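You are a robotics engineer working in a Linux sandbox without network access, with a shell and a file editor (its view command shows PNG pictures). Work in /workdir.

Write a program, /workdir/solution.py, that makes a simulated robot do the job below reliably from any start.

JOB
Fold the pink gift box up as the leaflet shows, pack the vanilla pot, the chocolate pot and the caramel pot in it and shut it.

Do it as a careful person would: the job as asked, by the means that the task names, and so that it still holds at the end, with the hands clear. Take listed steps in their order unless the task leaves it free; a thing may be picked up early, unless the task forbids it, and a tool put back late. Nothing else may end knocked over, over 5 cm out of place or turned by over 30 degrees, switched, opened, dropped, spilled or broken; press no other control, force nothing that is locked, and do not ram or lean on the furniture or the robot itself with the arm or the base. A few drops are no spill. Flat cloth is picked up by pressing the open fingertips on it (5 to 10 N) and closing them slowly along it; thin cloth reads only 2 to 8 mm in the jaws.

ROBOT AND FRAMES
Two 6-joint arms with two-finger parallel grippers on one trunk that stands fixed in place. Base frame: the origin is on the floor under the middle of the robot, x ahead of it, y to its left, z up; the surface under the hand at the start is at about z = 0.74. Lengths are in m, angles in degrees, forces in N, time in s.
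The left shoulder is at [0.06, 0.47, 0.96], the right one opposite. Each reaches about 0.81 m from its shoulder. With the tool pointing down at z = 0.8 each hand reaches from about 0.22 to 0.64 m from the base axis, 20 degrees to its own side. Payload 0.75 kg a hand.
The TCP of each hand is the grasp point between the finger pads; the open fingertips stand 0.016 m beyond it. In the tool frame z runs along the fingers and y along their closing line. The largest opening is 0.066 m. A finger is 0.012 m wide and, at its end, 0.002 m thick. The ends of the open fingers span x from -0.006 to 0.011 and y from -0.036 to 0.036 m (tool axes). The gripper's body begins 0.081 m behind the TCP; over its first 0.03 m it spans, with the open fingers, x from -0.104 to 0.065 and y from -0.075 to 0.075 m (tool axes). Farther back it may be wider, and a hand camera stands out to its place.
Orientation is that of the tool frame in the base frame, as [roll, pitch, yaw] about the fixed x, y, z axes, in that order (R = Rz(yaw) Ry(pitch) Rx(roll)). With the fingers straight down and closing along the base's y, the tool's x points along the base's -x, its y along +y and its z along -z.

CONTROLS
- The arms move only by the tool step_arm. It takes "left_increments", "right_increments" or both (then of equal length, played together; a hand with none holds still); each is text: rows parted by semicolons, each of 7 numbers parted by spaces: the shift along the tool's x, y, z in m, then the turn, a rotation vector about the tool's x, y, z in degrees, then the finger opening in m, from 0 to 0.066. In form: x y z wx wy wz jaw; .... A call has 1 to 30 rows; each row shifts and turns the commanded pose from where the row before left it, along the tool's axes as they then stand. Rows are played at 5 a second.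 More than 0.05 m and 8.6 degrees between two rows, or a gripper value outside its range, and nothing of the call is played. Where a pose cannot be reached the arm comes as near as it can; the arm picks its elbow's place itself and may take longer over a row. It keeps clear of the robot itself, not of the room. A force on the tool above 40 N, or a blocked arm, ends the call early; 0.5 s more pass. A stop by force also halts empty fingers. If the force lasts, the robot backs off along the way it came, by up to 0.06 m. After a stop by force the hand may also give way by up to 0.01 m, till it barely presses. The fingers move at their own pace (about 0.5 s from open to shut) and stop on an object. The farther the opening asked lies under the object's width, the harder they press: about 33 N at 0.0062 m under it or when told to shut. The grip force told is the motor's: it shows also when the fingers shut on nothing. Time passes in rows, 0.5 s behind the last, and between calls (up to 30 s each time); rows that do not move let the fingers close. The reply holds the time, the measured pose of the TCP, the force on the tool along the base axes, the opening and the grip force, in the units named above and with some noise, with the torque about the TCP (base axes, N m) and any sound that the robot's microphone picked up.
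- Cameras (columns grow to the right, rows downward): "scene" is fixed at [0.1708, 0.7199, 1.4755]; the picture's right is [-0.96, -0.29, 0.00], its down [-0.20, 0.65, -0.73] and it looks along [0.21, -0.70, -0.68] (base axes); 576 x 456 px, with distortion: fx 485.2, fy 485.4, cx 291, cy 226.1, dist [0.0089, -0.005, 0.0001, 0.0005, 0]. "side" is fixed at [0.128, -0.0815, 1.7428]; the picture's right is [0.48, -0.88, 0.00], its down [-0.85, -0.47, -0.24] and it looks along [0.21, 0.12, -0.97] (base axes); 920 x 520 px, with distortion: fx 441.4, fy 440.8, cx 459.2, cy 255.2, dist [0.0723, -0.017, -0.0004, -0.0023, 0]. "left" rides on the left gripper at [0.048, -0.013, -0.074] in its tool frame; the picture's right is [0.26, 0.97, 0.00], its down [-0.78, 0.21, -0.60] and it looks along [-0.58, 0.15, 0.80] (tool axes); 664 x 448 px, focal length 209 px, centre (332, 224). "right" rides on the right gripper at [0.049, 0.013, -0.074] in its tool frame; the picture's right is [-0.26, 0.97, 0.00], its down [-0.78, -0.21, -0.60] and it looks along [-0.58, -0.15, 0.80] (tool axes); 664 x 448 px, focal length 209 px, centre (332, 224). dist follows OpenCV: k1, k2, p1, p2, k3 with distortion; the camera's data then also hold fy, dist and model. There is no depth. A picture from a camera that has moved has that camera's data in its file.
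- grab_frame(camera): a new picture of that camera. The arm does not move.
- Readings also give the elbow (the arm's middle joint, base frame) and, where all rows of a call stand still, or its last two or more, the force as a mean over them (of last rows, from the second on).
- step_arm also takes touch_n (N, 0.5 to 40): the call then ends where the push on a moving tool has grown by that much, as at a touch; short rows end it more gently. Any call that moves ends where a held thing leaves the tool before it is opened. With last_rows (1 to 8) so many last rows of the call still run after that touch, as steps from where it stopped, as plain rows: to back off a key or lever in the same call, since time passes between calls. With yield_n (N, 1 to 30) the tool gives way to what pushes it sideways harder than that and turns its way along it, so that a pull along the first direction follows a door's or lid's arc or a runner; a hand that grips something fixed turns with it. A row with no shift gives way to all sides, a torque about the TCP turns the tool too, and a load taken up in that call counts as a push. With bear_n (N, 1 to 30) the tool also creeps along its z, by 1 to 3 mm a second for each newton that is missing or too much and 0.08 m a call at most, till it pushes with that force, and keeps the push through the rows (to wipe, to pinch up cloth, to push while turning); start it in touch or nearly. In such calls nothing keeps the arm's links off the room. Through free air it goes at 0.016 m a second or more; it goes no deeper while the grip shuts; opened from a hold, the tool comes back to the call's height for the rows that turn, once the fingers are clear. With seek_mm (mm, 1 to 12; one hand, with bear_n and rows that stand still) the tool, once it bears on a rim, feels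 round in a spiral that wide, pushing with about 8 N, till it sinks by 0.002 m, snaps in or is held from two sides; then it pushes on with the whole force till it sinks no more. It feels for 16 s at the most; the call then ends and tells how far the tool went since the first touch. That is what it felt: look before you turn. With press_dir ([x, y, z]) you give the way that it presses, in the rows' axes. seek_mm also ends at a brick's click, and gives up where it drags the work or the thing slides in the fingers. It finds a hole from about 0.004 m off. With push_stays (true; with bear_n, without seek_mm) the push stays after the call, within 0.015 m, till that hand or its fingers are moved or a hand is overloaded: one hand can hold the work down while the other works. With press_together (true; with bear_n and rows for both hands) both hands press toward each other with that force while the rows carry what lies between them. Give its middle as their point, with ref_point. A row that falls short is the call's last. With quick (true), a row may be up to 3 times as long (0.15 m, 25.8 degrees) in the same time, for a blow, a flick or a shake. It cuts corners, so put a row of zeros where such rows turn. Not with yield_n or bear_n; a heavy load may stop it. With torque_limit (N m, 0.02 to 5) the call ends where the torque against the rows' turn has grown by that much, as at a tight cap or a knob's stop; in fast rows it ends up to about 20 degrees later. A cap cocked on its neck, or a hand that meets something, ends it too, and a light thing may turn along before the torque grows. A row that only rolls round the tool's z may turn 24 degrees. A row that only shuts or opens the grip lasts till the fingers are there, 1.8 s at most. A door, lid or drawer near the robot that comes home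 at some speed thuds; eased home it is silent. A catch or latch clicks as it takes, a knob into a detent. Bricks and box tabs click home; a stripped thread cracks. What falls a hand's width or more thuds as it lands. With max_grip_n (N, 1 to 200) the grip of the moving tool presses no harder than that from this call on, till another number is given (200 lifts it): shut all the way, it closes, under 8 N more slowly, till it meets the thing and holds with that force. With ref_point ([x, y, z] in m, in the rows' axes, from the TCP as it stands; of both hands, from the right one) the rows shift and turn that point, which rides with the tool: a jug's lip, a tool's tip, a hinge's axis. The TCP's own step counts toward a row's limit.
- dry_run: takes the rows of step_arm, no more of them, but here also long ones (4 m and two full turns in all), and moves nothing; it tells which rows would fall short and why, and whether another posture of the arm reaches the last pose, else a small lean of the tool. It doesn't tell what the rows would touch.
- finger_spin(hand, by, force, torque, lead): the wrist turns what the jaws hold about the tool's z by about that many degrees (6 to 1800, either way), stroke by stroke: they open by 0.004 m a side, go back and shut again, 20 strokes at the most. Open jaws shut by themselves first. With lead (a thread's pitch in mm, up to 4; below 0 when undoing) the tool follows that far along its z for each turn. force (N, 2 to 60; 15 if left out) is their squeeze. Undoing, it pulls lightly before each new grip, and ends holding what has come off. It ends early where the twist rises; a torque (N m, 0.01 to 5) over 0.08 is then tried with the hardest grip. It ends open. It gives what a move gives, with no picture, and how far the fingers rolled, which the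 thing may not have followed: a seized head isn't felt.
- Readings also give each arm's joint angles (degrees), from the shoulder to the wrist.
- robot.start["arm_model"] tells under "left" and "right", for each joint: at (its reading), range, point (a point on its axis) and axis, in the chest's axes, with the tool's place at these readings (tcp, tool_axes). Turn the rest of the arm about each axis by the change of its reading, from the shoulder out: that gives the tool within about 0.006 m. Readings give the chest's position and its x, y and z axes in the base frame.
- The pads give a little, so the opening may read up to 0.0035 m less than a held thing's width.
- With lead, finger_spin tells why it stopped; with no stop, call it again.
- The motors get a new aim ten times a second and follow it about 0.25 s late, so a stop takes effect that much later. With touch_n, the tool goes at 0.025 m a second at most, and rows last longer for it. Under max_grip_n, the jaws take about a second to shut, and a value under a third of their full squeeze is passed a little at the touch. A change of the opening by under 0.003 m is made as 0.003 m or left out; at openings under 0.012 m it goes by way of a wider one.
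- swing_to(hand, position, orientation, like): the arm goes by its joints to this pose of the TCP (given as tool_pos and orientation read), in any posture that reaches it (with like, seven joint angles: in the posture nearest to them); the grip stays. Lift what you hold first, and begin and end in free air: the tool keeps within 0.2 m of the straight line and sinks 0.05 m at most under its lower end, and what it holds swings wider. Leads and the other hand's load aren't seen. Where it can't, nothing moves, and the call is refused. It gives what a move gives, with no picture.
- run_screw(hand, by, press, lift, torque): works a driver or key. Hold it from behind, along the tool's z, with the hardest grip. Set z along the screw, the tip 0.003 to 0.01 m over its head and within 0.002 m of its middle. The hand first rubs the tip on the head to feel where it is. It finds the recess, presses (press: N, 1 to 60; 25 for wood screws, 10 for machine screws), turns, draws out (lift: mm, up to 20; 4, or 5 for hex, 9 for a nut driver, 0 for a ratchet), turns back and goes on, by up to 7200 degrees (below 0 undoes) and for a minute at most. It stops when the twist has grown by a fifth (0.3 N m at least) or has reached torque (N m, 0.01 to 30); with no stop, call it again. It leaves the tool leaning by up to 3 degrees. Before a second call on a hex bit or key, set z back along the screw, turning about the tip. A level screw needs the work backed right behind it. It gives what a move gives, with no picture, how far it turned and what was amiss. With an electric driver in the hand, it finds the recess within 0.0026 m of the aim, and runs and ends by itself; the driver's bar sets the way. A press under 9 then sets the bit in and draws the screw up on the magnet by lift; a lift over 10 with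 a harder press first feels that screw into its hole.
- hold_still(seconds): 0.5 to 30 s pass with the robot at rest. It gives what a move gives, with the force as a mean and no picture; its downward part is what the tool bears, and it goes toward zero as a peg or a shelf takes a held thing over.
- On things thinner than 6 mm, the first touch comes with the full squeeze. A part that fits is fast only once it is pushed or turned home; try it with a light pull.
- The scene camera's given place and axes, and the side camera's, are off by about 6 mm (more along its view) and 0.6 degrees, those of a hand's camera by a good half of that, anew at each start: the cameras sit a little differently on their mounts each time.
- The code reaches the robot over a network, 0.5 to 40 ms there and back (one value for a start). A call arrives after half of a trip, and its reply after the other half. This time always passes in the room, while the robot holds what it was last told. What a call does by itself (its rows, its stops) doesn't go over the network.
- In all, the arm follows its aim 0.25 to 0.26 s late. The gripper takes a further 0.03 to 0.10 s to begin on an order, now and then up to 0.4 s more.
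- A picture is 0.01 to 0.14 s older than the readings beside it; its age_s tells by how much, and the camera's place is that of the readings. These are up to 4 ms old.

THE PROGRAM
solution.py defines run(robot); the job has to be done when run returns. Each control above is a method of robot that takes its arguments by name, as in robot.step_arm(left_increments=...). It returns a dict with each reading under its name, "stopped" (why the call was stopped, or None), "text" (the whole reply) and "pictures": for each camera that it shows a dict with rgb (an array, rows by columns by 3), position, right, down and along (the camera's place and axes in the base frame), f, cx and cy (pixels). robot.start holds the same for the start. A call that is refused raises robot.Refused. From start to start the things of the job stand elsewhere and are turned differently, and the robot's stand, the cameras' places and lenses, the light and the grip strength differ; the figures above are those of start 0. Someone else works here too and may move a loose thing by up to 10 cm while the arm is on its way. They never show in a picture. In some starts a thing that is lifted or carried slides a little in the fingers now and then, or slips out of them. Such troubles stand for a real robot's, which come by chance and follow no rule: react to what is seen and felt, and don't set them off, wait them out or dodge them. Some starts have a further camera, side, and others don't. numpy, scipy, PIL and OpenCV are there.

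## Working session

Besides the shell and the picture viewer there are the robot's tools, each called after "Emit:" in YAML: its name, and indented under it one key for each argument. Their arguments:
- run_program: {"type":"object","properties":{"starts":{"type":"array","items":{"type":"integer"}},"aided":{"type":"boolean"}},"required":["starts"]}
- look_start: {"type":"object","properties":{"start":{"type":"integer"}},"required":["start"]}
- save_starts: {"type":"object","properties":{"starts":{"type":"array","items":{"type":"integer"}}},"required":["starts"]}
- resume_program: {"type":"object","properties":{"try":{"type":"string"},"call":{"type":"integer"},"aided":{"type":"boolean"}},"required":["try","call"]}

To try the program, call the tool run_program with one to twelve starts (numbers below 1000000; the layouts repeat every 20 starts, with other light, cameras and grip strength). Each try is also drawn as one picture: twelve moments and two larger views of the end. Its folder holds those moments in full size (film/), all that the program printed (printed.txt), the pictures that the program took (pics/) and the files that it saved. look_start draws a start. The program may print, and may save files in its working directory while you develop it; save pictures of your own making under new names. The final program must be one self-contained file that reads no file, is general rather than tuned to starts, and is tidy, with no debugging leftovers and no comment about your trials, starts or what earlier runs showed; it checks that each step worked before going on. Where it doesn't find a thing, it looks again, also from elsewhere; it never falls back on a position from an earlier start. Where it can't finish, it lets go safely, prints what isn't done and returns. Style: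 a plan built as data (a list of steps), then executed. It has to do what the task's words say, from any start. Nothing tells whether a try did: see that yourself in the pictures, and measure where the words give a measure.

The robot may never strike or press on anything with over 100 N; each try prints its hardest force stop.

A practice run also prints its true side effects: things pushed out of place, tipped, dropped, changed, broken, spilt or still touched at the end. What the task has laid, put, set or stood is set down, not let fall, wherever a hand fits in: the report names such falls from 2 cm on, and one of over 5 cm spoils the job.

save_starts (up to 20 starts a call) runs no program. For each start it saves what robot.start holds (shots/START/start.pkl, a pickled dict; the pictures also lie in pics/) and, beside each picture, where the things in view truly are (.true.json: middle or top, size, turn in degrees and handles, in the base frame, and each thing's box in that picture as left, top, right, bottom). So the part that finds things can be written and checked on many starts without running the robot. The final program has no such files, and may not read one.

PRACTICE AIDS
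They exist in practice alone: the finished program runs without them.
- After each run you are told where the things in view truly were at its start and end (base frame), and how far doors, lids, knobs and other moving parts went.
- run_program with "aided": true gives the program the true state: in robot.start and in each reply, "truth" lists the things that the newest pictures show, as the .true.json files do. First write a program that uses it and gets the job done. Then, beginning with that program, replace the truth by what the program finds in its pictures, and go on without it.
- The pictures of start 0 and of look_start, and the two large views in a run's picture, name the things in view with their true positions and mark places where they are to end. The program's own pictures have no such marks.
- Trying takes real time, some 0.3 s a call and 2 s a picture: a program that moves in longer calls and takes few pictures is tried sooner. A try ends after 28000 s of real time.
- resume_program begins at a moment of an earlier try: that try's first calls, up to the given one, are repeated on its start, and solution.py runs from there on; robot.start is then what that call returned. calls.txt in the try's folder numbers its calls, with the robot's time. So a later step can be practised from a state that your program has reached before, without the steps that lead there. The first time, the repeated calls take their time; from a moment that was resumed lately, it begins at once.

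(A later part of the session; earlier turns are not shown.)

```bash
cd /workdir; ls dev; wc dev/c1_model.py dev/c2_vision.py dev/c3_arm.py dev/dbg.py dev/s3.py dev/sk.py dev/off.py; cat dev/c1_model.py
```

```text
__pycache__
an1.py
an2.py
an3.py
an4.py
an5.py
box0.py
c1_model.py
c2_vision.py
c3_arm.py
cam.py
dbg.py
fing.py
flat.png
kin.py
last.sh
lib0.py
lib1.py
m_scene.png
mont.py
off.py
s2.py
s3.py
show.py
sk.py
t.png
t1.py
t2.png
t2.py
t3.py
t4.py
test1.py
  207  1108  8761 dev/c1_model.py
  289  1895 15801 dev/c2_vision.py
  183  1105  9474 dev/c3_arm.py
  109   516  7277 dev/dbg.py
  525  1607 33526 dev/s3.py
  158   536 10978 dev/sk.py
   56   205  3277 dev/off.py
 1527  6972 89094 total
import cv2
import numpy as np
from scipy.spatial.transform import Rotation

MM = 0.001
HANDS = ("left", "right")
TABLE_Z = 0.74
inv = np.linalg.inv


# ---------------------------------------------------------------- geometry

def unit(v):
    v = np.asarray(v, float)
    return v / (np.linalg.norm(v, axis=-1, keepdims=True) + 1e-12)


def turn(rotvec):
    return cv2.Rodrigues(np.asarray(rotvec, float))[0]


def turn_of(matrix):
    return Rotation.from_matrix(matrix[:3, :3]).as_rotvec()


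def frame(position=(0, 0, 0), axes=np.eye(3)):
    pose = np.eye(4)
    pose[:3, :3], pose[:3, 3] = axes, position
    return pose


def hinge(point, axis, angle):
    axes = turn(axis * angle)
    return frame(point - axes @ point, axes)


def apply(pose, points):
    return np.asarray(points) @ pose[:3, :3].T + pose[:3, 3]


def twists_of(pose):
    """Six rows (spin, velocity): shifts along the pose's axes, then turns about them."""
    axes = pose[:3, :3].T
    return np.block([[np.zeros((3, 3)), axes], [axes, np.cross(pose[:3, 3], axes)]])


def nudge(six):
    return frame(six[:3], turn(six[3:]))


def corners(x, y, z):
    return np.array([(a, b, c) for a in x for b in y for c in z], float)


# ---------------------------------------------------------------- the box
# Box frame: u to the right, v to the back, w up, from the table under the floor's middle.

CARD = 1.5 * MM


class Panel:
    def __init__(self, name, parent, outline, mirror=(1, 1)):
        """The outline (mm, on the flat blank) begins with the crease to the parent."""
        self.name, self.parent = name, parent
        flat = np.array(outline, float) * mirror * MM
        self.outline = np.c_[flat, np.full(len(flat), CARD / 2)]
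        self.middle = self.outline.mean(0)
        along = unit(np.roll(self.outline, -1, 0) - self.outline)
        outward = np.cross(along, (0, 0, 1))
        self.outward = outward * np.sign(((self.outline - self.middle) * outward).sum(1))[:, None]
        self.pivot, self.axis = self.outline[0], np.cross(-self.outward[0], (0, 0, 1))


def make_panels():
    wall = [(-103.5, 51), (103.5, 51), (103.5, 106.8), (-103.5, 106.8)]
    ear = [(103.5, 53.8), (103.5, 105), (126, 104.7), (151, 90.3), (151, 56.5), (148.5, 54)]
    wing = [(97.5, 202), (97.5, 108), (110, 112), (124, 121.5), (136.5, 136), (146.8, 153), (146.8, 185)]
    tuck = [(94.2, 206), (94.2, 238), (91.5, 247), (85, 254), (76, 257)]
    panels = [
        Panel("floor", None, [(-105.8, -51), (105.8, -51), (105.8, 51), (-105.8, 51)]),
        Panel("front", "floor", wall, (1, -1)),
        Panel("back", "floor", wall),
        Panel("lid", "back", [(-97.5, 106.8), (97.5, 106.8), (97.5, 206), (-97.5, 206)]),
        Panel("tuck", "lid", [(-94.2, 206)] + tuck + [(-u, v) for u, v in tuck[:0:-1]]),
    ]
    for side, s in zip(HANDS, (-1, 1)):
        panels += [
            Panel(side + " front ear", "front", ear, (s, -1)),
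            Panel(side + " back ear", "back", ear, (s, 1)),
            Panel(side + " outer", "floor", [(105.8, -51.5), (105.8, 51.5), (161.7, 51.5), (161.7, -51.5)], (s, 1)),
            Panel(side + " top", side + " outer", [(161.7, -49), (161.7, 49), (166.7, 49), (166.7, -49)], (s, 1)),
            Panel(side + " inner", side + " top", [(166.7, -49), (166.7, 49), (221, 46), (221, -46)], (s, 1)),
            Panel(side + " wing", "lid", wing, (s, 1)),
        ]
    return panels


PANELS = make_panels()
INDEX = {p.name: i for i, p in enumerate(PANELS)}


def make_carries():
    """carries[i, j]: folding panel i takes panel j along."""
    carries = np.eye(len(PANELS), dtype=bool)
    for j, panel in enumerate(PANELS[1:], 1):
        carries[:, j] |= carries[:, INDEX[panel.parent]]
    return carries


CARRIES = make_carries()


def panel_poses(base, angles):
    poses = [base]
    for panel, angle in zip(PANELS[1:], angles):
        poses.append(poses[INDEX[panel.parent]] @ hinge(panel.pivot, panel.axis, angle))
    return np.array(poses)


def make_rims(spacing=4 * MM):
    """Points along all panel borders: place, outward way, panel, and the panel joined there (or -1)."""
    rims = []
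    for i, panel in enumerate(PANELS):
        for k, (a, b) in enumerate(zip(panel.outline, np.roll(panel.outline, -1, 0))):
            count = int(np.linalg.norm(b - a) / spacing)
            for share in (np.arange(count) + 0.5) / max(count, 1):
                point = a + share * (b - a)
                probe = point + panel.outward[k] * 0.5 * MM
                joined = [j for j, other in enumerate(PANELS)
                          if j != i and (((probe - other.outline) * other.outward).sum(1) < 0).all()]
                thumb_notch = panel.name == "front" and k == 2 and abs(point[0]) < 11 * MM
                tab = panel.name.endswith("inner") and k == 2 and abs(point[1]) < 10 * MM
                if not (thumb_notch or tab):
                    rims.append((point, panel.outward[k], i, joined[0] if joined else -1))
    return [np.array(column) for column in zip(*rims)]


RIM_POINT, RIM_OUT, RIM_PANEL, RIM_JOINED = make_rims()


def ray_hits(poses, eye, points):
    """For each panel and point: where the ray from the eye meets the panel (1 at the point), else inf."""
    hits = np.full((len(PANELS), len(points)), np.inf)
    for i, (panel, pose) in enumerate(zip(PANELS, poses)):
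        back = inv(pose)
        start = apply(back, eye)
        way = apply(back, points) - start
        reach = (CARD / 2 - start[2]) / (way[:, 2] + 1e-12)
        met = start + reach[:, None] * way
        inside = (met @ panel.outward.T <= (panel.outline * panel.outward).sum(1)).all(1) & (reach > 0)
        hits[i, inside] = reach[inside]
    return hits


# ---------------------------------------------------------------- the robot

TIP = frame(np.array([3.3, 0, 17.5]) * MM)
FINGER = np.array([(8.3, 0, 17.5), (-1.6, 0, 17.5), (8.3, 2.5, 17.5), (-1.6, 2.5, 17.5), (20, 26.5, -38),
                   (-22, 26.5, -38), (-27, 7, -50), (-27, 27, -50), (25, 7.5, -54), (25, 27, -54)]) * MM
CARRIAGE = corners((-20, 20), (7.5, 28), (-54, -71)) * MM
BODY = [corners((-30, 28), (-75, 75), (-81, -105)) * MM, corners((-104, -55), (-22, 22), (-85, -140)) * MM,
        corners((-60, 30), (-28, 28), (-100, -190)) * MM, corners((30, 65), (-26, 26), (-66, -98)) * MM]
FINGER_EDGES = np.array([[(-2.8, 0.5, 14.2), (-23.8, 6.4, -42.4)], [(6.3, 0.2, 17.5), (0.4, 0.2, 17.5)],
                         [(8.4, 4.2, 15.0), (14.5, 16.8, -14.9)]]) * MM


class Chain:
    """The six moving joints of one arm."""
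    JOINTS = [0, 1, 3, 4, 5, 6]

    def __init__(self, model, chest):
        self.rest = np.radians(model["at"])[self.JOINTS]
        self.limits = np.radians(model["range"])[self.JOINTS]
        self.points = apply(chest, np.array(model["point"])[self.JOINTS])
        self.axes = unit(np.array(model["axis"])[self.JOINTS]) @ chest[:3, :3].T
        self.tool = chest @ frame(model["tcp"], Rotation.from_matrix(np.transpose(model["tool_axes"])).as_matrix())

    def forward(self, joints):
        """Tool pose, and a point and the axis of each joint."""
        pose, points, axes = np.eye(4), [], []
        for point, axis, angle in zip(self.points, self.axes, joints - self.rest):
            points.append(apply(pose, point))
            axes.append(pose[:3, :3] @ axis)
            pose = pose @ hinge(point, axis, angle)
        return pose @ self.tool, np.array(points), np.array(axes)

    def solve(self, goal, joints):
        """Joint angles near the given ones for a tool pose, and by how much they miss it (m)."""
        joints = np.array(joints, float)
        for _ in range(50):
            pose, points, axes = self.forward(joints)
            miss = np.r_[goal[:3, 3] - pose[:3, 3], 0.2 * turn_of(goal[:3, :3] @ pose[:3, :3].T)]
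            if np.linalg.norm(miss) < 2e-5:
                break
            jacobian = np.vstack([np.cross(axes, pose[:3, 3] - points).T, 0.2 * axes.T])
            step = jacobian.T @ np.linalg.solve(jacobian @ jacobian.T + 2e-5 * np.eye(6), miss)
            joints = np.clip(joints + step * min(1, 0.25 / np.abs(step).max()), *self.limits.T)
        return joints, np.linalg.norm(miss)

    def posture(self, goal):
        """Joint angles for a tool pose, with the elbow up and the wrist unflipped."""
        way = goal[:3, 3] - 0.15 * goal[:3, 2] - self.points[0]
        side = np.sign(self.points[0][1])
        seed = np.r_[-side * np.arctan2(way[1], way[0]), np.radians([25, 100, 0, 55, 0])]
        seed[5] = turn_of(inv(self.forward(seed)[0]) @ goal) @ self.tool[:3, :3].T @ self.axes[5]
        tries = [self.solve(goal, seed + (0, 0, 0, 0, 0, shift)) for shift in (0, -2 * np.pi * np.sign(seed[5]))]
        return min(tries, key=lambda found: found[1])
```

```bash
cd /workdir; cat dev/c3_arm.py dev/dbg.py
```

```text
from c2_vision import *
from collections import namedtuple


# ---------------------------------------------------------------- moving

# A waypoint: the true pose of the fingertips' middle, the opening, and the force (N) to push with.
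Spot = namedtuple("Spot", "pose jaw push", defaults=(None, np.zeros(3)))
JOINT_STIFFNESS = np.array([75, 240, 300, 60, 140, 15])
SAG = np.radians([0, -0.125, -0.1, -0.42, -0.2, -1.2])
FRICTION = np.radians([[0.16, 0.28, 0.25, 0.2, 0.21, 0.13], [0, 0.06, 0.04, 0, 0, 0]])


def tool_axes(yaw=0.0, lean_u=0.0, lean_v=0.0):
    """Tool axes in the box frame. At yaw 0 the jaws close along u with the camera in front;
    the leans (degrees) tip the gripper's body toward +u and +v."""
    return turn(np.radians([-lean_v, lean_u, 0.0])) @ turn((0, 0, np.radians(yaw + 90))) @ np.diag([-1.0, 1, -1])


def between(a, b, share):
    return frame(a[:3, 3] + share * (b[:3, 3] - a[:3, 3]), a[:3, :3] @ turn(share * turn_of(inv(a) @ b)))


def distance(a, b, step, swing):
    """How many steps of that length (m) and swing (degrees) lie between two poses."""
    return max(np.linalg.norm(a[:3, 3] - b[:3, 3]) / step, np.degrees(np.linalg.norm(turn_of(inv(a) @ b))) / swing)


class Arm:
    """One arm: its readings, and commands that lead it by as much as its joints' friction holds it back."""

    def __init__(self, hand, chain, start):
        self.hand, self.chain, self.lag = hand, chain, np.zeros((2, 6))
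        self.read(start)
        self.command, self.jaw, self.push, self.aim = self.pose, self.width, np.zeros(3), self.joints

    def read(self, reply):
        hand = self.hand
        axes = Rotation.from_euler("xyz", reply[hand + "_orientation"], degrees=True).as_matrix()
        self.pose = frame(reply[hand + "_tool_pos"], axes)
        self.joints = self.chain.solve(self.pose, np.radians(reply[hand + "_joint angles"])[Chain.JOINTS])[0]
        self.width, self.grip = reply[hand + "_gripper_width"], reply[hand + "_grasp_force"]
        self.force = np.array(reply[hand + "_wrist_force"])

    def dead_band(self, joints):
        """Least and greatest lead of the command at which each joint stays at rest."""
        tool, points, axes = self.chain.forward(joints)
        masses = [(0.35 * points[1] + 0.65 * points[2], 0.9, 2), ((points[2] + points[3]) / 2, 0.32, 3),
                  ((points[3] + points[4]) / 2, 0.41, 4), ((points[4] + points[5]) / 2, 0.12, 5),
                  (apply(tool, (-0.02, 0, -0.105)), 0.95, 6)]
        load = np.array([sum(m * np.cross(c - points[j], (0, 0, -9.81)) @ axes[j] for c, m, k in masses if j < k)
                         for j in range(6)])
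        sag, friction = SAG * load, FRICTION[0] + FRICTION[1] * np.abs(load)
        return np.array([sag - friction, sag + friction]) + self.lag

    def give(self, joints, push):
        """How far the joints yield when the fingertips push with that force."""
        tool, points, axes = self.chain.forward(joints)
        return np.cross(axes, (tool @ TIP)[:3, 3] - points) @ push / JOINT_STIFFNESS

    def origin(self):
        """Where the next move begins: a pushing arm goes on from its aim, a free one from where it is."""
        return self.aim if self.push.any() else self.joints

    def rows(self, path, before):
        """Text rows for a path of (joint angles, jaw, push) that begins at the given joint angles."""
        before = before + self.give(before, self.push)
        lead = self.chain.solve(self.command, before)[0] - before
        rows = []
        for self.aim, self.jaw, self.push in path:
            give = self.give(self.aim, self.push)
            joints = self.aim + give
            low, high = self.dead_band(joints)
            lead = np.clip(np.clip(lead, low, high) + 6 * (joints - before) + 0.4 * give, low, high)
            pose = self.chain.forward(joints + lead)[0]
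            pose = between(self.command, pose, 1 / max(1, distance(self.command, pose, 0.048, 8.4)))
            step = inv(self.command) @ pose
            rows.append(" ".join("%.6f" % n for n in (*step[:3, 3], *np.degrees(turn_of(step)), self.jaw)))
            self.command, before = pose, joints
        self.leading = (lead - low) / (high - low)
        return "; ".join(rows)

    def learn(self):
        """After a free move: what is left of the error is the joints' sag in this posture."""
        if np.abs(self.aim - self.joints).max() < np.radians(1.5):
            share = 0.2 + 0.5 * np.array([1 - self.leading, self.leading])
            lag = np.clip(self.lag + share * (self.aim - self.joints), -0.01, 0.01)
            low, high = self.dead_band(self.joints) - self.lag + lag
            self.lag = lag + np.outer([-0.5, 0.5], np.maximum(np.radians(0.1) - (high - low), 0))


class Rig:
    """The robot, moved in terms of where its fingertips truly are."""

    def __init__(self, robot):
        self.robot, start = robot, robot.start
        chest = frame(start["chest position"], np.transpose(start["chest axes"]))
        self.chains = {h: Chain(start["arm_model"][h], chest) for h in HANDS}
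        self.arms = {h: Arm(h, self.chains[h], start) for h in HANDS}
        self.tracker = Tracker(self.chains)
        self.fixed = [name for name in ("scene", "side") if name in start["pictures"]]
        self.reply = start

    def anchor(self, hand):
        """Rows only shift the commanded pose. A swing to where the hand is makes that pose known."""
        arm = self.arms[hand]
        goal = arm.chain.forward(arm.joints + arm.dead_band(arm.joints).mean(0))[0]
        self.take(self.robot.swing_to(hand=hand, position=goal[:3, 3].tolist(), like=self.reply[hand + "_joint angles"],
                                      orientation=Rotation.from_matrix(goal[:3, :3]).as_euler("xyz", True).tolist()))
        arm.command, arm.aim, arm.push = goal, arm.joints, np.zeros(3)

    def picture(self, camera, reply=None):
        data = (reply or self.robot.grab_frame(camera=camera))["pictures"][camera]
        return Picture(camera, data, {h: a.joints for h, a in self.arms.items()},
                       {h: a.width for h, a in self.arms.items()})

    def tip(self, hand):
        """True pose of the point midway between the fingertips."""
        return self.tracker.tool(hand, self.arms[hand].joints) @ TIP

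    def joints_for(self, hand, tip, near):
        tracker = self.tracker
        offsets = tracker.x[tracker.OFFSETS[hand]]
        joints, miss = self.chains[hand].solve(tip @ inv(TIP) @ inv(nudge(tracker.x[tracker.PLAY[hand]])), near + offsets)
        return joints - offsets, miss

    def spread_out(self, hand, way, step, swing):
        """Joint angles, opening and push, row by row, through the waypoints."""
        arm, path = self.arms[hand], []
        joints = arm.origin()
        here = Spot(self.tracker.tool(hand, joints) @ TIP, arm.jaw, arm.push)
        for spot in way:
            spot = spot._replace(jaw=here.jaw if spot.jaw is None else spot.jaw)
            count = int(max(distance(here.pose, spot.pose, step, swing), np.linalg.norm(spot.push - here.push) / 6)) + 1
            for share in np.arange(1, count + 1) / count:
                joints, miss = self.joints_for(hand, between(here.pose, spot.pose, share), joints)
                self.worst_miss = max(self.worst_miss, miss)
                path.append((joints, spot.jaw, here.push + share * (spot.push - here.push)))
            here = spot
        return path

    def by_joints(self, hand, way):
        """Like spread_out, but each joint turns evenly: for long ways through free air."""
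        arm, path = self.arms[hand], []
        joints = arm.origin()
        for spot in way:
            near = self.chains[hand].posture(spot.pose @ inv(TIP))[0]
            goal, miss = self.joints_for(hand, spot.pose, near)
            self.worst_miss = max(self.worst_miss, miss)
            poses = [arm.chain.forward(q)[0] for q in np.linspace(joints, goal, 9)]
            count = int(8 * max(distance(a, b, 30 * MM, 6.5) for a, b in zip(poses, poses[1:]))) + 1
            jaw = arm.jaw if spot.jaw is None else spot.jaw
            path += [(q, jaw, np.zeros(3)) for q in np.linspace(joints, goal, count + 1)[1:]]
            joints = goal
        return path

    def move(self, ways, step=25 * MM, swing=5.5, free=False, far=False, **options):
        """Play the hands' waypoints together. False if the robot stopped on the way."""
        self.worst_miss = 0
        paths = {hand: self.by_joints(hand, way) if far else self.spread_out(hand, way, step, swing)
                 for hand, way in ways.items()}
        count = max(len(path) for path in paths.values())
        for path in paths.values():
            path += path[-1:] * (count - len(path))
        for first in range(0, count, 30):
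            rows = {}
            for hand, path in paths.items():
                arm = self.arms[hand]
                rows[hand + "_increments"] = arm.rows(path[first:first + 30], arm.aim if first else arm.origin())
            self.take(self.robot.step_arm(**rows, **options))
            if self.reply["stopped"]:
                for arm in self.arms.values():
                    arm.command, arm.push = arm.pose, np.zeros(3)
                return False
        if free:
            for hand in ways:
                self.arms[hand].learn()
        return True

    def take(self, reply):
        self.reply = reply
        for arm in self.arms.values():
            arm.read(reply)
import pickle,sys,os,glob,time
from c3_arm import *
np.set_printoptions(suppress=True,linewidth=220,precision=1)
def tname(n): return n.replace('pink gift box ','').replace(' flap','').replace('wall top','top').replace('lid wing','wing').replace(' wall','')
def short(n): return {'front':'F','back':'B','lid':'L','tuck':'T'}.get(n) or ''.join(w[0] for w in n.split())
def overlay(tr,p,k=1):
    im=np.clip((p.rgb[...,::-1]/255.)**.8*255,0,255).astype(np.uint8).copy()
    if not hasattr(p,'clear'): p.clear=tr.clear_view(p)
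    e=cv2.Canny((p.clear*255).astype(np.uint8),50,100)>0; im[e]=(0,160,255)
    point,pixel,across,panel,on=tr.rims_in_view(p)
    for q,o in zip(pixel,on): cv2.circle(im,tuple(int(round(a*16)) for a in q),12,(255,255,0) if o else (0,255,0),-1,cv2.LINE_AA,4)
    return cv2.rotate(im,cv2.ROTATE_180) if p.camera in HANDS else im
class Spy:
    """Wraps the robot: counts calls, keeps the truth."""
    def __init__(s,robot): s.r=robot; s.start=robot.start; s.Refused=robot.Refused; s.n=0; s.th={}; s.seen=[]; s.note(robot.start)
    def note(s,r):
        if 'truth' in r: s.seen=[]
        for t in r.get('truth',[]): n=tname(t['name']); s.th[n]=t; s.seen.append(n)
    def __getattr__(s,k):
        f=getattr(s.r,k)
        def g(**kw):
            r=f(**kw); s.n+=1; s.note(r)
            extra=[l for l in r['text'].split('\n') if not l.startswith(('clock','left','right','chest','stops so'))]
            if extra and k!='grab_frame' and s.out: print(s.n,'TEXT',[e[:120] for e in extra],file=s.out)
            return r
        return g
    def angles(s):
        b=s.th.get('pink gift box')
        if not b: return ''
        return '%d,%d,%d '%tuple(np.round(np.array(b['centre'])*1000))+'%d t%s '%(b['yaw'],b['tilt'])+' '.join(short(n)+'=%.0f'%s.th[n]['now'] for n in sorted(s.seen) if 'now' in s.th[n] and abs(s.th[n]['now'])>.5)
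class Lab(Rig):
    def __init__(s,robot,resume=None):
        s.out=open('out.txt','w',buffering=1); s.states={}; spy=Spy(robot); spy.out=s.out
        if resume:
            s.states=pickle.load(open(glob.glob(f'/workdir/runs/{resume[0]}*/states.pkl')[0],'rb'))
            st,th=pickle.loads(s.states[resume[1]]); s.__dict__.update(st); s.robot=spy; spy.n=resume[1]; [setattr(a,'lag',a.lag*np.ones((2,6))) for a in s.arms.values()]; spy.th={**th,**spy.th}; s.reply=robot.start
        else:
            Rig.__init__(s,spy); tr=s.tracker; b=spy.th['pink gift box']
            tr.reset([0,1,5],[.002,.002,.02],[*b['centre'][:2],np.radians(b['yaw'])])
            ps=[s.picture(c,spy.start) for c in HANDS]
            for p in ps: tr.seat_camera(p)
            tr.update(ps+[s.picture(c,spy.start) for c in s.fixed],45); s.resync()
    def resync(s):
        for h in HANDS: s.arms[h].lag=np.zeros((2,6)); s.anchor(h)
    def say(s,*a): print(*a,file=s.out)
    def mark(s,txt=''):
        s.states[s.robot.n]=pickle.dumps(({k:v for k,v in s.__dict__.items() if k not in('robot','out','states','reply')},s.robot.th)); pickle.dump(s.states,open('states.pkl','wb')); s.say('MARK',s.robot.n,txt)
    def P(s,p,R): return s.tracker.desk()@frame(np.array(p)*MM,R)
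    def way(s,h,way):
        return [w if isinstance(w,Spot) else Spot(s.P(w[0],w[1]),None if len(w)<3 or w[2] is None else w[2]*MM,s.F(w[3] if len(w)>3 else 0)) for w in way]
    def F(s,f): return s.tracker.desk()[:3,:3]@(np.array([0,0,-f],float) if np.isscalar(f) else np.array(f,float))
    def go(s,h,*way,quiet=False,**kw): return s.both({h:way},quiet,**kw)
    def both(s,ways,quiet=False,**kw):
        W={h:s.way(h,w) for h,w in ways.items()}; ok=s.move(W,**kw)
        for h in W:
            a=s.arms[h]
            if ok and not a.push.any():
                with open('joints.txt','a') as f: print(HANDS.index(h),*a.joints,*(a.chain.solve(a.command,a.joints)[0]-a.joints),*a.leading,*(a.aim-a.joints),file=f)
        if not ok: s.say('STOP',s.reply['stopped'][:110])
        if s.worst_miss>.001: s.say('MISS',s.worst_miss)
        snd=[l for l in s.reply['text'].split('\n') if any(w in l for w in('click','thud','sound','heard'))]
        if not quiet:
            for h in W: s.tell(h,W[h][-1][0])
        return ok
    def settle(s,h,*way,n=3,tol=.8,**kw):
        way=s.way(h,way); s.go(h,*way,free=True,quiet=True,**kw)
        for i in range(n):
            if np.linalg.norm(s.tip(h)[:3,3]-way[-1].pose[:3,3])<tol*MM: break
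            s.go(h,way[-1],free=True,quiet=True)
        else: pass
    def tell(s,h,goal):
        D=s.tracker.desk(); t=inv(D)@s.tip(h); g=inv(D)@goal; a=s.arms[h]
        s.say(s.robot.n,h[0],'%.0f,%.0f,%.0f'%tuple(g[:3,3]/MM),'e %.1f,%.1f,%.1f'%tuple((t-g)[:3,3]/MM),'F %.0f,%.0f,%.0f'%tuple(D[:3,:3].T@a.force),'j%.1f/%.0f'%(a.width/MM,a.grip),'|',s.robot.angles())
    def look(s,*cams,loosen=(1,.3),cheat=True,widest=30):
        tr=s.tracker; ps=[s.picture(c) for c in cams]; tr.loosen(*loosen)
        if cheat:
            for n in s.robot.seen:
                if n in INDEX: tr.expect(n,s.robot.th[n]['now'],1)
            for n in INDEX:
                if n!='floor' and n not in s.robot.seen: i=5+INDEX[n]; tr.cov[i,i]+=np.radians(2)**2
            b=s.robot.th['pink gift box']
            if np.hypot(*(tr.x[:2]-b['centre'][:2]))>.004 or abs(np.degrees(tr.x[5])-b['yaw'])>1.5: tr.reset([0,1,5],[.002,.002,.02],[*b['centre'][:2],np.radians(b['yaw'])])
        for p in ps:
            if p.camera in HANDS and p.jaws[p.camera]>.06 and tr.cov[tr.MOUNT[p.camera][2],tr.MOUNT[p.camera][2]]>.0004**2: tr.seat_camera(p)
        tr.update(ps,widest)
        for p in ps: cv2.imwrite('ov_%03d_%s.png'%(s.robot.n,p.camera),overlay(tr,p))
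        s.say('look',s.robot.n,*[(p.camera+' %d/%d'%(p.found[1].sum(),len(p.found[1]))) for p in ps if hasattr(p,'found')],'box %.1f,%.1f,%.1f'%tuple(tr.x[:3]/MM),np.degrees(tr.x[5]).round(1),*['%.1f,%.1f,%.1f'%tuple((inv(tr.desk())@s.tip(h))[:3,3]/MM) for h in cams if h in HANDS],'|',s.robot.angles())
A=tool_axes
from scipy.spatial import ConvexHull
def aim(back,camera):
    z=-unit(back); x=unit(np.array(camera,float)-z*np.dot(camera,z)); return np.c_[x,np.cross(z,x),z]
def _grid(p):
    lo,hi=p.outline.min(0),p.outline.max(0); g=np.array([(a,b,CARD/2) for a in np.arange(lo[0],hi[0],.005) for b in np.arange(lo[1],hi[1],.005)])
    g=g[(g@p.outward.T<=(p.outline*p.outward).sum(1)).all(1)]
    return np.vstack([g,RIM_POINT[RIM_PANEL==INDEX[p.name]],p.outline])
GRID=[_grid(p) for p in PANELS]
def parts(jaw):
    j=(0,jaw/2,0)
    return dict(zip(['f-','f+','c-','c+','rail','d405','body','cam'],[(part+j)*(1,s,1) for part in (FINGER,CARRIAGE) for s in (-1,1)]+BODY))
def clearance(tip,jaw,angles,lim=4,skip=('f-','f+')):
    """tip pose in the desk frame; angles dict. Returns close pairs in mm."""
    P=panel_poses(np.eye(4),np.radians([angles.get(p.name,0) for p in PANELS[1:]])); T=tip@inv(TIP); out=[]
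    for n,pts in parts(jaw).items():
        E=ConvexHull(pts).equations; z=apply(T,pts)[:,2].min()/MM
        if z<lim+3 and (n not in skip or z<-1.5): out.append('%s/table %.0f'%(n,z))
        for p,g,pose in zip(PANELS,GRID,P):
            d=(apply(inv(T)@pose,g)@E[:,:3].T+E[:,3]).max(1).min()/MM-.75
            if d<(lim if n not in skip else 1): out.append('%s/%s %.0f'%(n,short(p.name) if p.name!='floor' else 'fl',d))
    return out
```

```bash
cd /workdir; cat dev/c2_vision.py
```

```text
from c1_model import *


# ---------------------------------------------------------------- seeing

class Picture:
    """One camera picture, with the arms' state at that moment."""

    def __init__(self, camera, data, joints, jaws):
        self.camera, self.rgb, self.joints, self.jaws = camera, data["rgb"], joints, jaws
        axes = Rotation.from_matrix(np.c_[data["right"], data["down"], data["along"]]).as_matrix()
        self.told = frame(data["position"], axes)
        self.focal = np.array([data["f"], data.get("fy", data["f"])])
        self.centre = np.array([data["cx"], data["cy"]]) - 0.5
        self.lens = data.get("dist", np.zeros(5))
        self.size = np.array(self.rgb.shape[1::-1])
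        red, green, blue = cv2.split(np.log(cv2.GaussianBlur(self.rgb.astype(np.float32), (0, 0), 0.7) + 8))
        self.light = (red + green + blue) / 3
        self.hue = cv2.merge([red - green, blue - green])
        self.pink = self.pinkness()

    def pinkness(self):
        """0 to 1 for each pixel, scaled to the card's colour in this picture."""
        magenta, blue = self.hue.sum(2), self.hue[..., 1]
        sure = (magenta > 0.25) & (blue > 0.03) & (self.hue[..., 0] > 0.1) & (self.light > 4.2)
        level = np.median(magenta[sure]) if sure.sum() > 200 else 0.45
        return np.clip((magenta + 0.1) / (0.85 * level + 0.1), 0, 1).astype(np.float32)

    def project(self, pose, points):
        local = apply(inv(pose), points)
        depth = local[..., 2]
        x, y = np.moveaxis(np.clip(local[..., :2] / np.maximum(depth, 1e-3)[..., None], -30, 30), -1, 0)
        k1, k2, p1, p2, _ = self.lens
        r2 = np.minimum(x * x + y * y, 2.5)
        gain = 1 + k1 * r2 + k2 * r2 * r2
        bent = np.stack([x * gain + 2 * p1 * x * y + p2 * (r2 + 2 * x * x),
                         y * gain + 2 * p2 * x * y + p1 * (r2 + 2 * y * y)], -1)
        return bent * self.focal + self.centre, depth

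    def ray(self, pose, pixels):
        matrix = np.array([[self.focal[0], 0, self.centre[0]], [0, self.focal[1], self.centre[1]], [0, 0, 1]])
        flat = cv2.undistortPoints(np.array(pixels, float).reshape(-1, 1, 2), matrix, np.array(self.lens, float))
        return np.c_[flat[:, 0], np.ones(len(flat))] @ pose[:3, :3].T

    def fill(self, mask, pose, points, value=1):
        """Paint the convex hull of the points, cut off in front of the lens."""
        depth = apply(inv(pose), points)[:, 2] - 0.008
        ahead, behind = depth > 0, depth <= 0
        if ahead.any():
            share = depth[ahead][:, None] / (depth[ahead][:, None] - depth[behind])
            cuts = points[ahead][:, None] + share[..., None] * (points[behind] - points[ahead][:, None])
            pixels = self.project(pose, np.vstack([points[ahead], cuts.reshape(-1, 3)]))[0]
            cv2.fillConvexPoly(mask, cv2.convexHull(np.round(pixels).astype(np.int32)), value)


def sample(image, pixels, outside=0.0):
    pixels = np.asarray(pixels, np.float32)
    shape = pixels.shape[:-1]
    pixels = pixels.reshape(shape[0], -1, 2)
    values = cv2.remap(image, pixels, None, cv2.INTER_LINEAR, borderMode=cv2.BORDER_CONSTANT, borderValue=outside)
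    return values.reshape(shape + image.shape[2:])


def strongest(score, offsets, window):
    """Sub-pixel place and height of the best peak in each row, near ones preferred."""
    rows = np.arange(len(score))[:, None]
    near = np.exp(-0.5 * (offsets / (0.7 * window[:, None])) ** 2) * (np.abs(offsets) <= window[:, None])
    best = (score * near).argmax(1)[:, None]
    around = np.clip(best + np.arange(-3, 4), 0, len(offsets) - 1)
    peak = score[rows, around].max(1)
    weight = np.maximum(score[rows, around] - 0.5 * peak[:, None], 0) + 1e-9
    return (weight * offsets[around]).sum(1) / weight.sum(1), peak


class Tracker:
    """One Gaussian estimate of the box's place and folds, the joints' offsets and the cameras' mounts."""
    BOX, FOLDS = np.arange(6), np.arange(6, 22)
    OFFSETS = {"left": np.arange(22, 28), "right": np.arange(28, 34)}
    PLAY = {"left": np.arange(34, 40), "right": np.arange(40, 46)}
    MOUNT = {name: np.arange(46, 52) + 6 * i for i, name in enumerate(("left", "right", "scene", "side"))}
    PLAY_SPREAD = np.r_[[0.6 * MM] * 3, np.radians([0.15] * 3)]

    def __init__(self, chains):
        self.chains, self.pots = chains, []
        self.x, spread = np.zeros(70), np.full(70, 1e-4)
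        self.x[2], spread[2] = TABLE_Z, 1 * MM
        for hand in HANDS:
            spread[self.OFFSETS[hand]] = np.radians([0.9, 0.6, 0.9, 1.8, 2.0, 2.0])
            spread[self.PLAY[hand]] = self.PLAY_SPREAD
            spread[self.MOUNT[hand]] = np.r_[[3.5 * MM] * 3, np.radians([0.25] * 3)]
        for name in ("scene", "side"):
            spread[self.MOUNT[name]] = np.r_[5 * MM, 5 * MM, 12 * MM, np.radians([0.5] * 3)]
        self.cov = np.diag(spread ** 2)

    # ---- what is believed

    def box(self):
        return frame(self.x[:3], turn((0, 0, self.x[5])) @ turn((self.x[3], self.x[4], 0)))

    def desk(self):
        """The box's frame as it would lie flat on the table."""
        return frame(self.x[:3], turn((0, 0, self.x[5])))

    def poses(self):
        return panel_poses(self.box(), self.x[self.FOLDS])

    def angle(self, name):
        return np.degrees(self.x[5 + INDEX[name]])

    def doubt(self, name):
        return np.degrees(np.sqrt(self.cov[5 + INDEX[name], 5 + INDEX[name]]))

    def tool(self, hand, joints):
        return self.chains[hand].forward(joints + self.x[self.OFFSETS[hand]])[0] @ nudge(self.x[self.PLAY[hand]])

    def eye(self, picture):
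        name = picture.camera
        if name not in HANDS:
            return picture.told @ nudge(self.x[self.MOUNT[name]])
        mount = inv(self.chains[name].forward(picture.joints[name])[0]) @ picture.told
        return self.tool(name, picture.joints[name]) @ mount @ nudge(self.x[self.MOUNT[name]])

    # ---- changing the belief by hand

    def reset(self, indices, spread, values=None):
        self.cov[indices, :] = self.cov[:, indices] = 0
        self.cov[indices, indices] = np.square(spread)
        if values is not None:
            self.x[indices] = values

    def expect(self, name, angle, spread):
        self.reset(5 + INDEX[name], np.radians(spread), np.radians(angle))

    def loosen(self, shift_mm, turn_deg):
        self.cov[[0, 1, 5], [0, 1, 5]] += np.square([shift_mm * MM, shift_mm * MM, np.radians(turn_deg)])

    # ---- measuring

    def clear_view(self, picture):
        """1 where neither an arm nor a pot can be in the picture."""
        eye, mask = self.eye(picture), np.zeros(picture.size[::-1], np.uint8)
        for hand in HANDS:
            tool, jaw = self.tool(hand, picture.joints[hand]), (0, picture.jaws[hand] / 2, 0)
            parts = [(part + jaw) * (1, s, 1) for part in (FINGER, CARRIAGE) for s in (-1, 1)]
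            for part in parts + (BODY[:1] if hand == picture.camera else BODY):
                picture.fill(mask, eye, apply(tool, part))
            if hand != picture.camera:
                points = self.chains[hand].forward(picture.joints[hand] + self.x[self.OFFSETS[hand]])[1]
                cube = corners(*[(-0.033, 0.033)] * 3)
                for a, b in ((1, 2), (2, 4), (4, 5)):
                    picture.fill(mask, eye, np.vstack([points[a] + cube, points[b] + cube]))
        for pot in self.pots:
            picture.fill(mask, eye, pot)
        return (1 - cv2.dilate(mask, np.ones((7, 7), np.uint8))).astype(np.float32)

    def rims_in_view(self, picture, only=None):
        """The visible border points: place, pixel, way across the edge, panel, and whether card lies behind."""
        eye, poses = self.eye(picture), self.poses()
        keep = np.ones(len(RIM_PANEL), bool) if only is None else only[RIM_PANEL]
        panel, joined, pose = RIM_PANEL[keep], RIM_JOINED[keep], poses[RIM_PANEL[keep]]
        point = np.einsum("nij,nj->ni", pose[:, :3, :3], RIM_POINT[keep]) + pose[:, :3, 3]
        out, normal = np.einsum("nij,nj->ni", pose[:, :3, :3], RIM_OUT[keep]), pose[:, :3, 2]
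        sight = unit(eye[:3, 3] - point)
        facing = (sight * normal).sum(1)
        other = poses[joined][:, :3, 2]
        flat = (joined >= 0) & ((normal * other).sum(1) > np.cos(np.radians(25)))
        hollow = (joined >= 0) & (facing > 0) & ((sight * other).sum(1) > 0)
        hits = ray_hits(poses, eye[:3, 3], point - out * MM)
        hits[panel, np.arange(len(panel))] = np.inf
        point = point + np.sign(facing)[:, None] * normal * CARD / 2
        pixel, depth = picture.project(eye, point)
        along = unit(picture.project(eye, point + np.cross(out, normal) * MM)[0] - pixel)
        across = np.c_[along[:, 1], -along[:, 0]]
        across *= np.sign(((picture.project(eye, point + out * MM)[0] - pixel) * across).sum(1))[:, None]
        seen = (~flat & ~hollow & (hits.min(0) > 1) & (np.abs(facing) > 0.05) & (depth > 0.02)
                & (np.abs(pixel - picture.size / 2) < picture.size / 2 - 3).all(1))
        point, pixel, across, panel, depth = (a[seen] for a in (point, pixel, across, panel, depth))
        if not seen.any():
            return point, pixel, across, panel, np.zeros(0, bool)
        beyond = eye[:3, 3] + picture.ray(eye, pixel + 3 * across) * depth[:, None]
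        return point, pixel, across, panel, np.isfinite(ray_hits(poses, eye[:3, 3], beyond).min(0))

    @staticmethod
    def edge_scores(picture, clear, pixel, across, on_card, offsets):
        """How much each place along each search line looks like a border of the card."""
        step = offsets[1] - offsets[0]
        gap = int(round(2.5 / step))
        wide = offsets[0] + step * (np.arange(len(offsets) + gap) - gap / 2)
        line = pixel[:, None] + wide[None, :, None] * across[:, None]
        side = np.c_[across[:, 1], -across[:, 0]][:, None] * 1.5
        pink, light = (sum(sample(image, line + k * side) for k in (-1, 0, 1)) / 3
                       for image in (picture.pink, picture.light))
        free = sample(clear, line) > 0.99
        usable = free[:, gap:] & free[:, :-gap]
        colour = np.maximum(pink[:, :-gap] - pink[:, gap:], 0)
        shade = np.abs(light[:, :-gap] - light[:, gap:]) * (pink[:, :-gap] > 0.55)
        return np.where(on_card[:, None], np.tanh(shade * 5), colour) * usable, usable

    @staticmethod
    def leverage(picture, eye, point, across):
        """Rows that turn a twist of the point into its shift in pixels across the edge."""
        pixel = picture.project(eye, point)[0]
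        slope = np.stack([((picture.project(eye, point + d * 1e-5)[0] - pixel) * across).sum(1) / 1e-5
                          for d in np.eye(3)], 1)
        return np.c_[np.cross(point, slope), slope]

    def box_rows(self, picture, point, across, panel):
        name, eye, poses = picture.camera, self.eye(picture), self.poses()
        lever = self.leverage(picture, eye, point, across)
        rows = np.zeros((len(point), len(self.x)))
        rows[:, :3] = lever[:, 3:]
        rows[:, 3:6] = lever @ twists_of(self.desk())[3:].T
        for i, fold in enumerate(PANELS[1:], 1):
            axis = poses[i][:3, :3] @ fold.axis
            rows[:, 5 + i] = lever @ np.r_[axis, np.cross(apply(poses[i], fold.pivot), axis)] * CARRIES[i, panel]
        rows[:, self.MOUNT[name]] = -lever @ twists_of(eye).T
        if name in HANDS:
            tool, points, axes = self.chains[name].forward(picture.joints[name] + self.x[self.OFFSETS[name]])
            rows[:, self.OFFSETS[name]] = -lever @ np.c_[axes, np.cross(points, axes)].T
            rows[:, self.PLAY[name]] = -lever @ twists_of(tool).T
        return rows

    def window(self, rows, cov, widest):
        return np.clip(2.5 * np.sqrt(((rows @ cov) * rows).sum(1)), 3, widest)

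    def measure_box(self, picture, cov, widest):
        point, pixel, across, panel, on_card = self.rims_in_view(picture)
        if not len(point):
            return np.zeros((0, len(self.x))), np.zeros(0), np.zeros(0), np.zeros(0)
        rows = self.box_rows(picture, point, across, panel)
        window = self.window(rows, cov, widest)
        offsets = np.arange(-np.ceil(window.max()), np.ceil(window.max()) + 0.1, 0.5)
        score, usable = self.edge_scores(picture, picture.clear, pixel, across, on_card, offsets)
        shift, peak = strongest(score, offsets, window)
        open_view = usable[:, len(offsets) // 2]
        weight = (peak > 0.25) * np.where(on_card, 0.5, 1.0) * np.minimum(peak * 2, 1)
        picture.found = (panel[open_view], ((weight > 0) & (np.abs(shift) < 2))[open_view], pixel[open_view])
        return rows, shift, weight, window

    def measure_fingers(self, picture, cov, widest):
        """The fingers' own edges tell how the hand's camera sits on its mount."""
        hand = picture.camera
        eye, tool = self.eye(picture), self.tool(hand, picture.joints[hand])
        share = np.linspace(0, 1, 10)[:, None]
        jaw = np.array([0, picture.jaws[hand] / 2, 0])
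        parts = [(((a + share * (b - a)) + jaw) * (1, s, 1), np.tile((b - a) * (1, s, 1), (10, 1)),
                  np.tile((jaw + (2 * MM, 4 * MM, -8 * MM)) * (1, s, 1), (10, 1)))
                 for a, b in FINGER_EDGES for s in (-1, 1)]
        point, along, core = (np.vstack(column) for column in zip(*parts))
        pixel = picture.project(eye, apply(tool, point))[0]
        along = unit(picture.project(eye, apply(tool, point + along * 0.01))[0] - pixel)
        across = np.c_[along[:, 1], -along[:, 0]]
        across *= np.sign(((pixel - picture.project(eye, apply(tool, core))[0]) * across).sum(1))[:, None]
        rows = np.zeros((len(point), len(self.x)))
        rows[:, self.MOUNT[hand]] = -self.leverage(picture, eye, apply(tool, point), across) @ twists_of(eye).T
        window = self.window(rows, cov, widest)
        offsets = np.arange(-np.ceil(window.max()), np.ceil(window.max()) + 0.1, 0.5)
        red = cv2.GaussianBlur(picture.rgb[..., 0].astype(np.float32), (0, 0), 0.6)
        inner, outer = (sample(red, pixel[:, None] + (offsets + d)[None, :, None] * across[:, None]) for d in (-1, 1))
        shift, peak = strongest(np.maximum(outer - inner, 0), offsets, window)
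        return rows, shift, (peak > 25) * 2.0, window

    def fit(self, pictures, measure, widths):
        """Iterated, outlier-proof update of the belief from the edges that measure finds."""
        prior, cov = self.x.copy(), self.cov.copy()
        scale = np.sqrt(np.diag(cov))
        known = inv(cov / np.outer(scale, scale))
        for widest in widths:
            rows, shift, weight, window = (np.concatenate(c) for c in zip(*(measure(p, cov, widest) for p in pictures)))
            rows, change = rows * scale, np.zeros(len(scale))
            for tightness in (1.0, 0.7, 0.45, 0.3, 0.3, 0.3):
                slack = np.maximum(window * tightness, 0.8)
                trust = weight / (1 + ((shift - rows @ change) / slack) ** 2) ** 2 / (4 * slack ** 2)
                total = known + rows.T @ (rows * trust[:, None])
                change = np.linalg.solve(total, rows.T @ (trust * shift) - known @ ((self.x - prior) / scale))
            self.x = self.x + change * scale
        self.cov = inv(total) * np.outer(scale, scale)
        self.cov = (self.cov + self.cov.T) / 2

    def seat_camera(self, picture):
        self.fit([picture], self.measure_fingers, (20, 10, 5, 3, 3))

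    def update(self, pictures, widest=30):
        for picture in pictures:
            if picture.camera in HANDS:
                self.reset(self.PLAY[picture.camera], self.PLAY_SPREAD, 0)
            picture.clear = self.clear_view(picture)
        widths = [w for w in (45, 45, 30, 30, 20, 20, 12, 12, 7, 5, 3, 3, 3) if w <= widest]
        self.fit(pictures, self.measure_box, widths)
```

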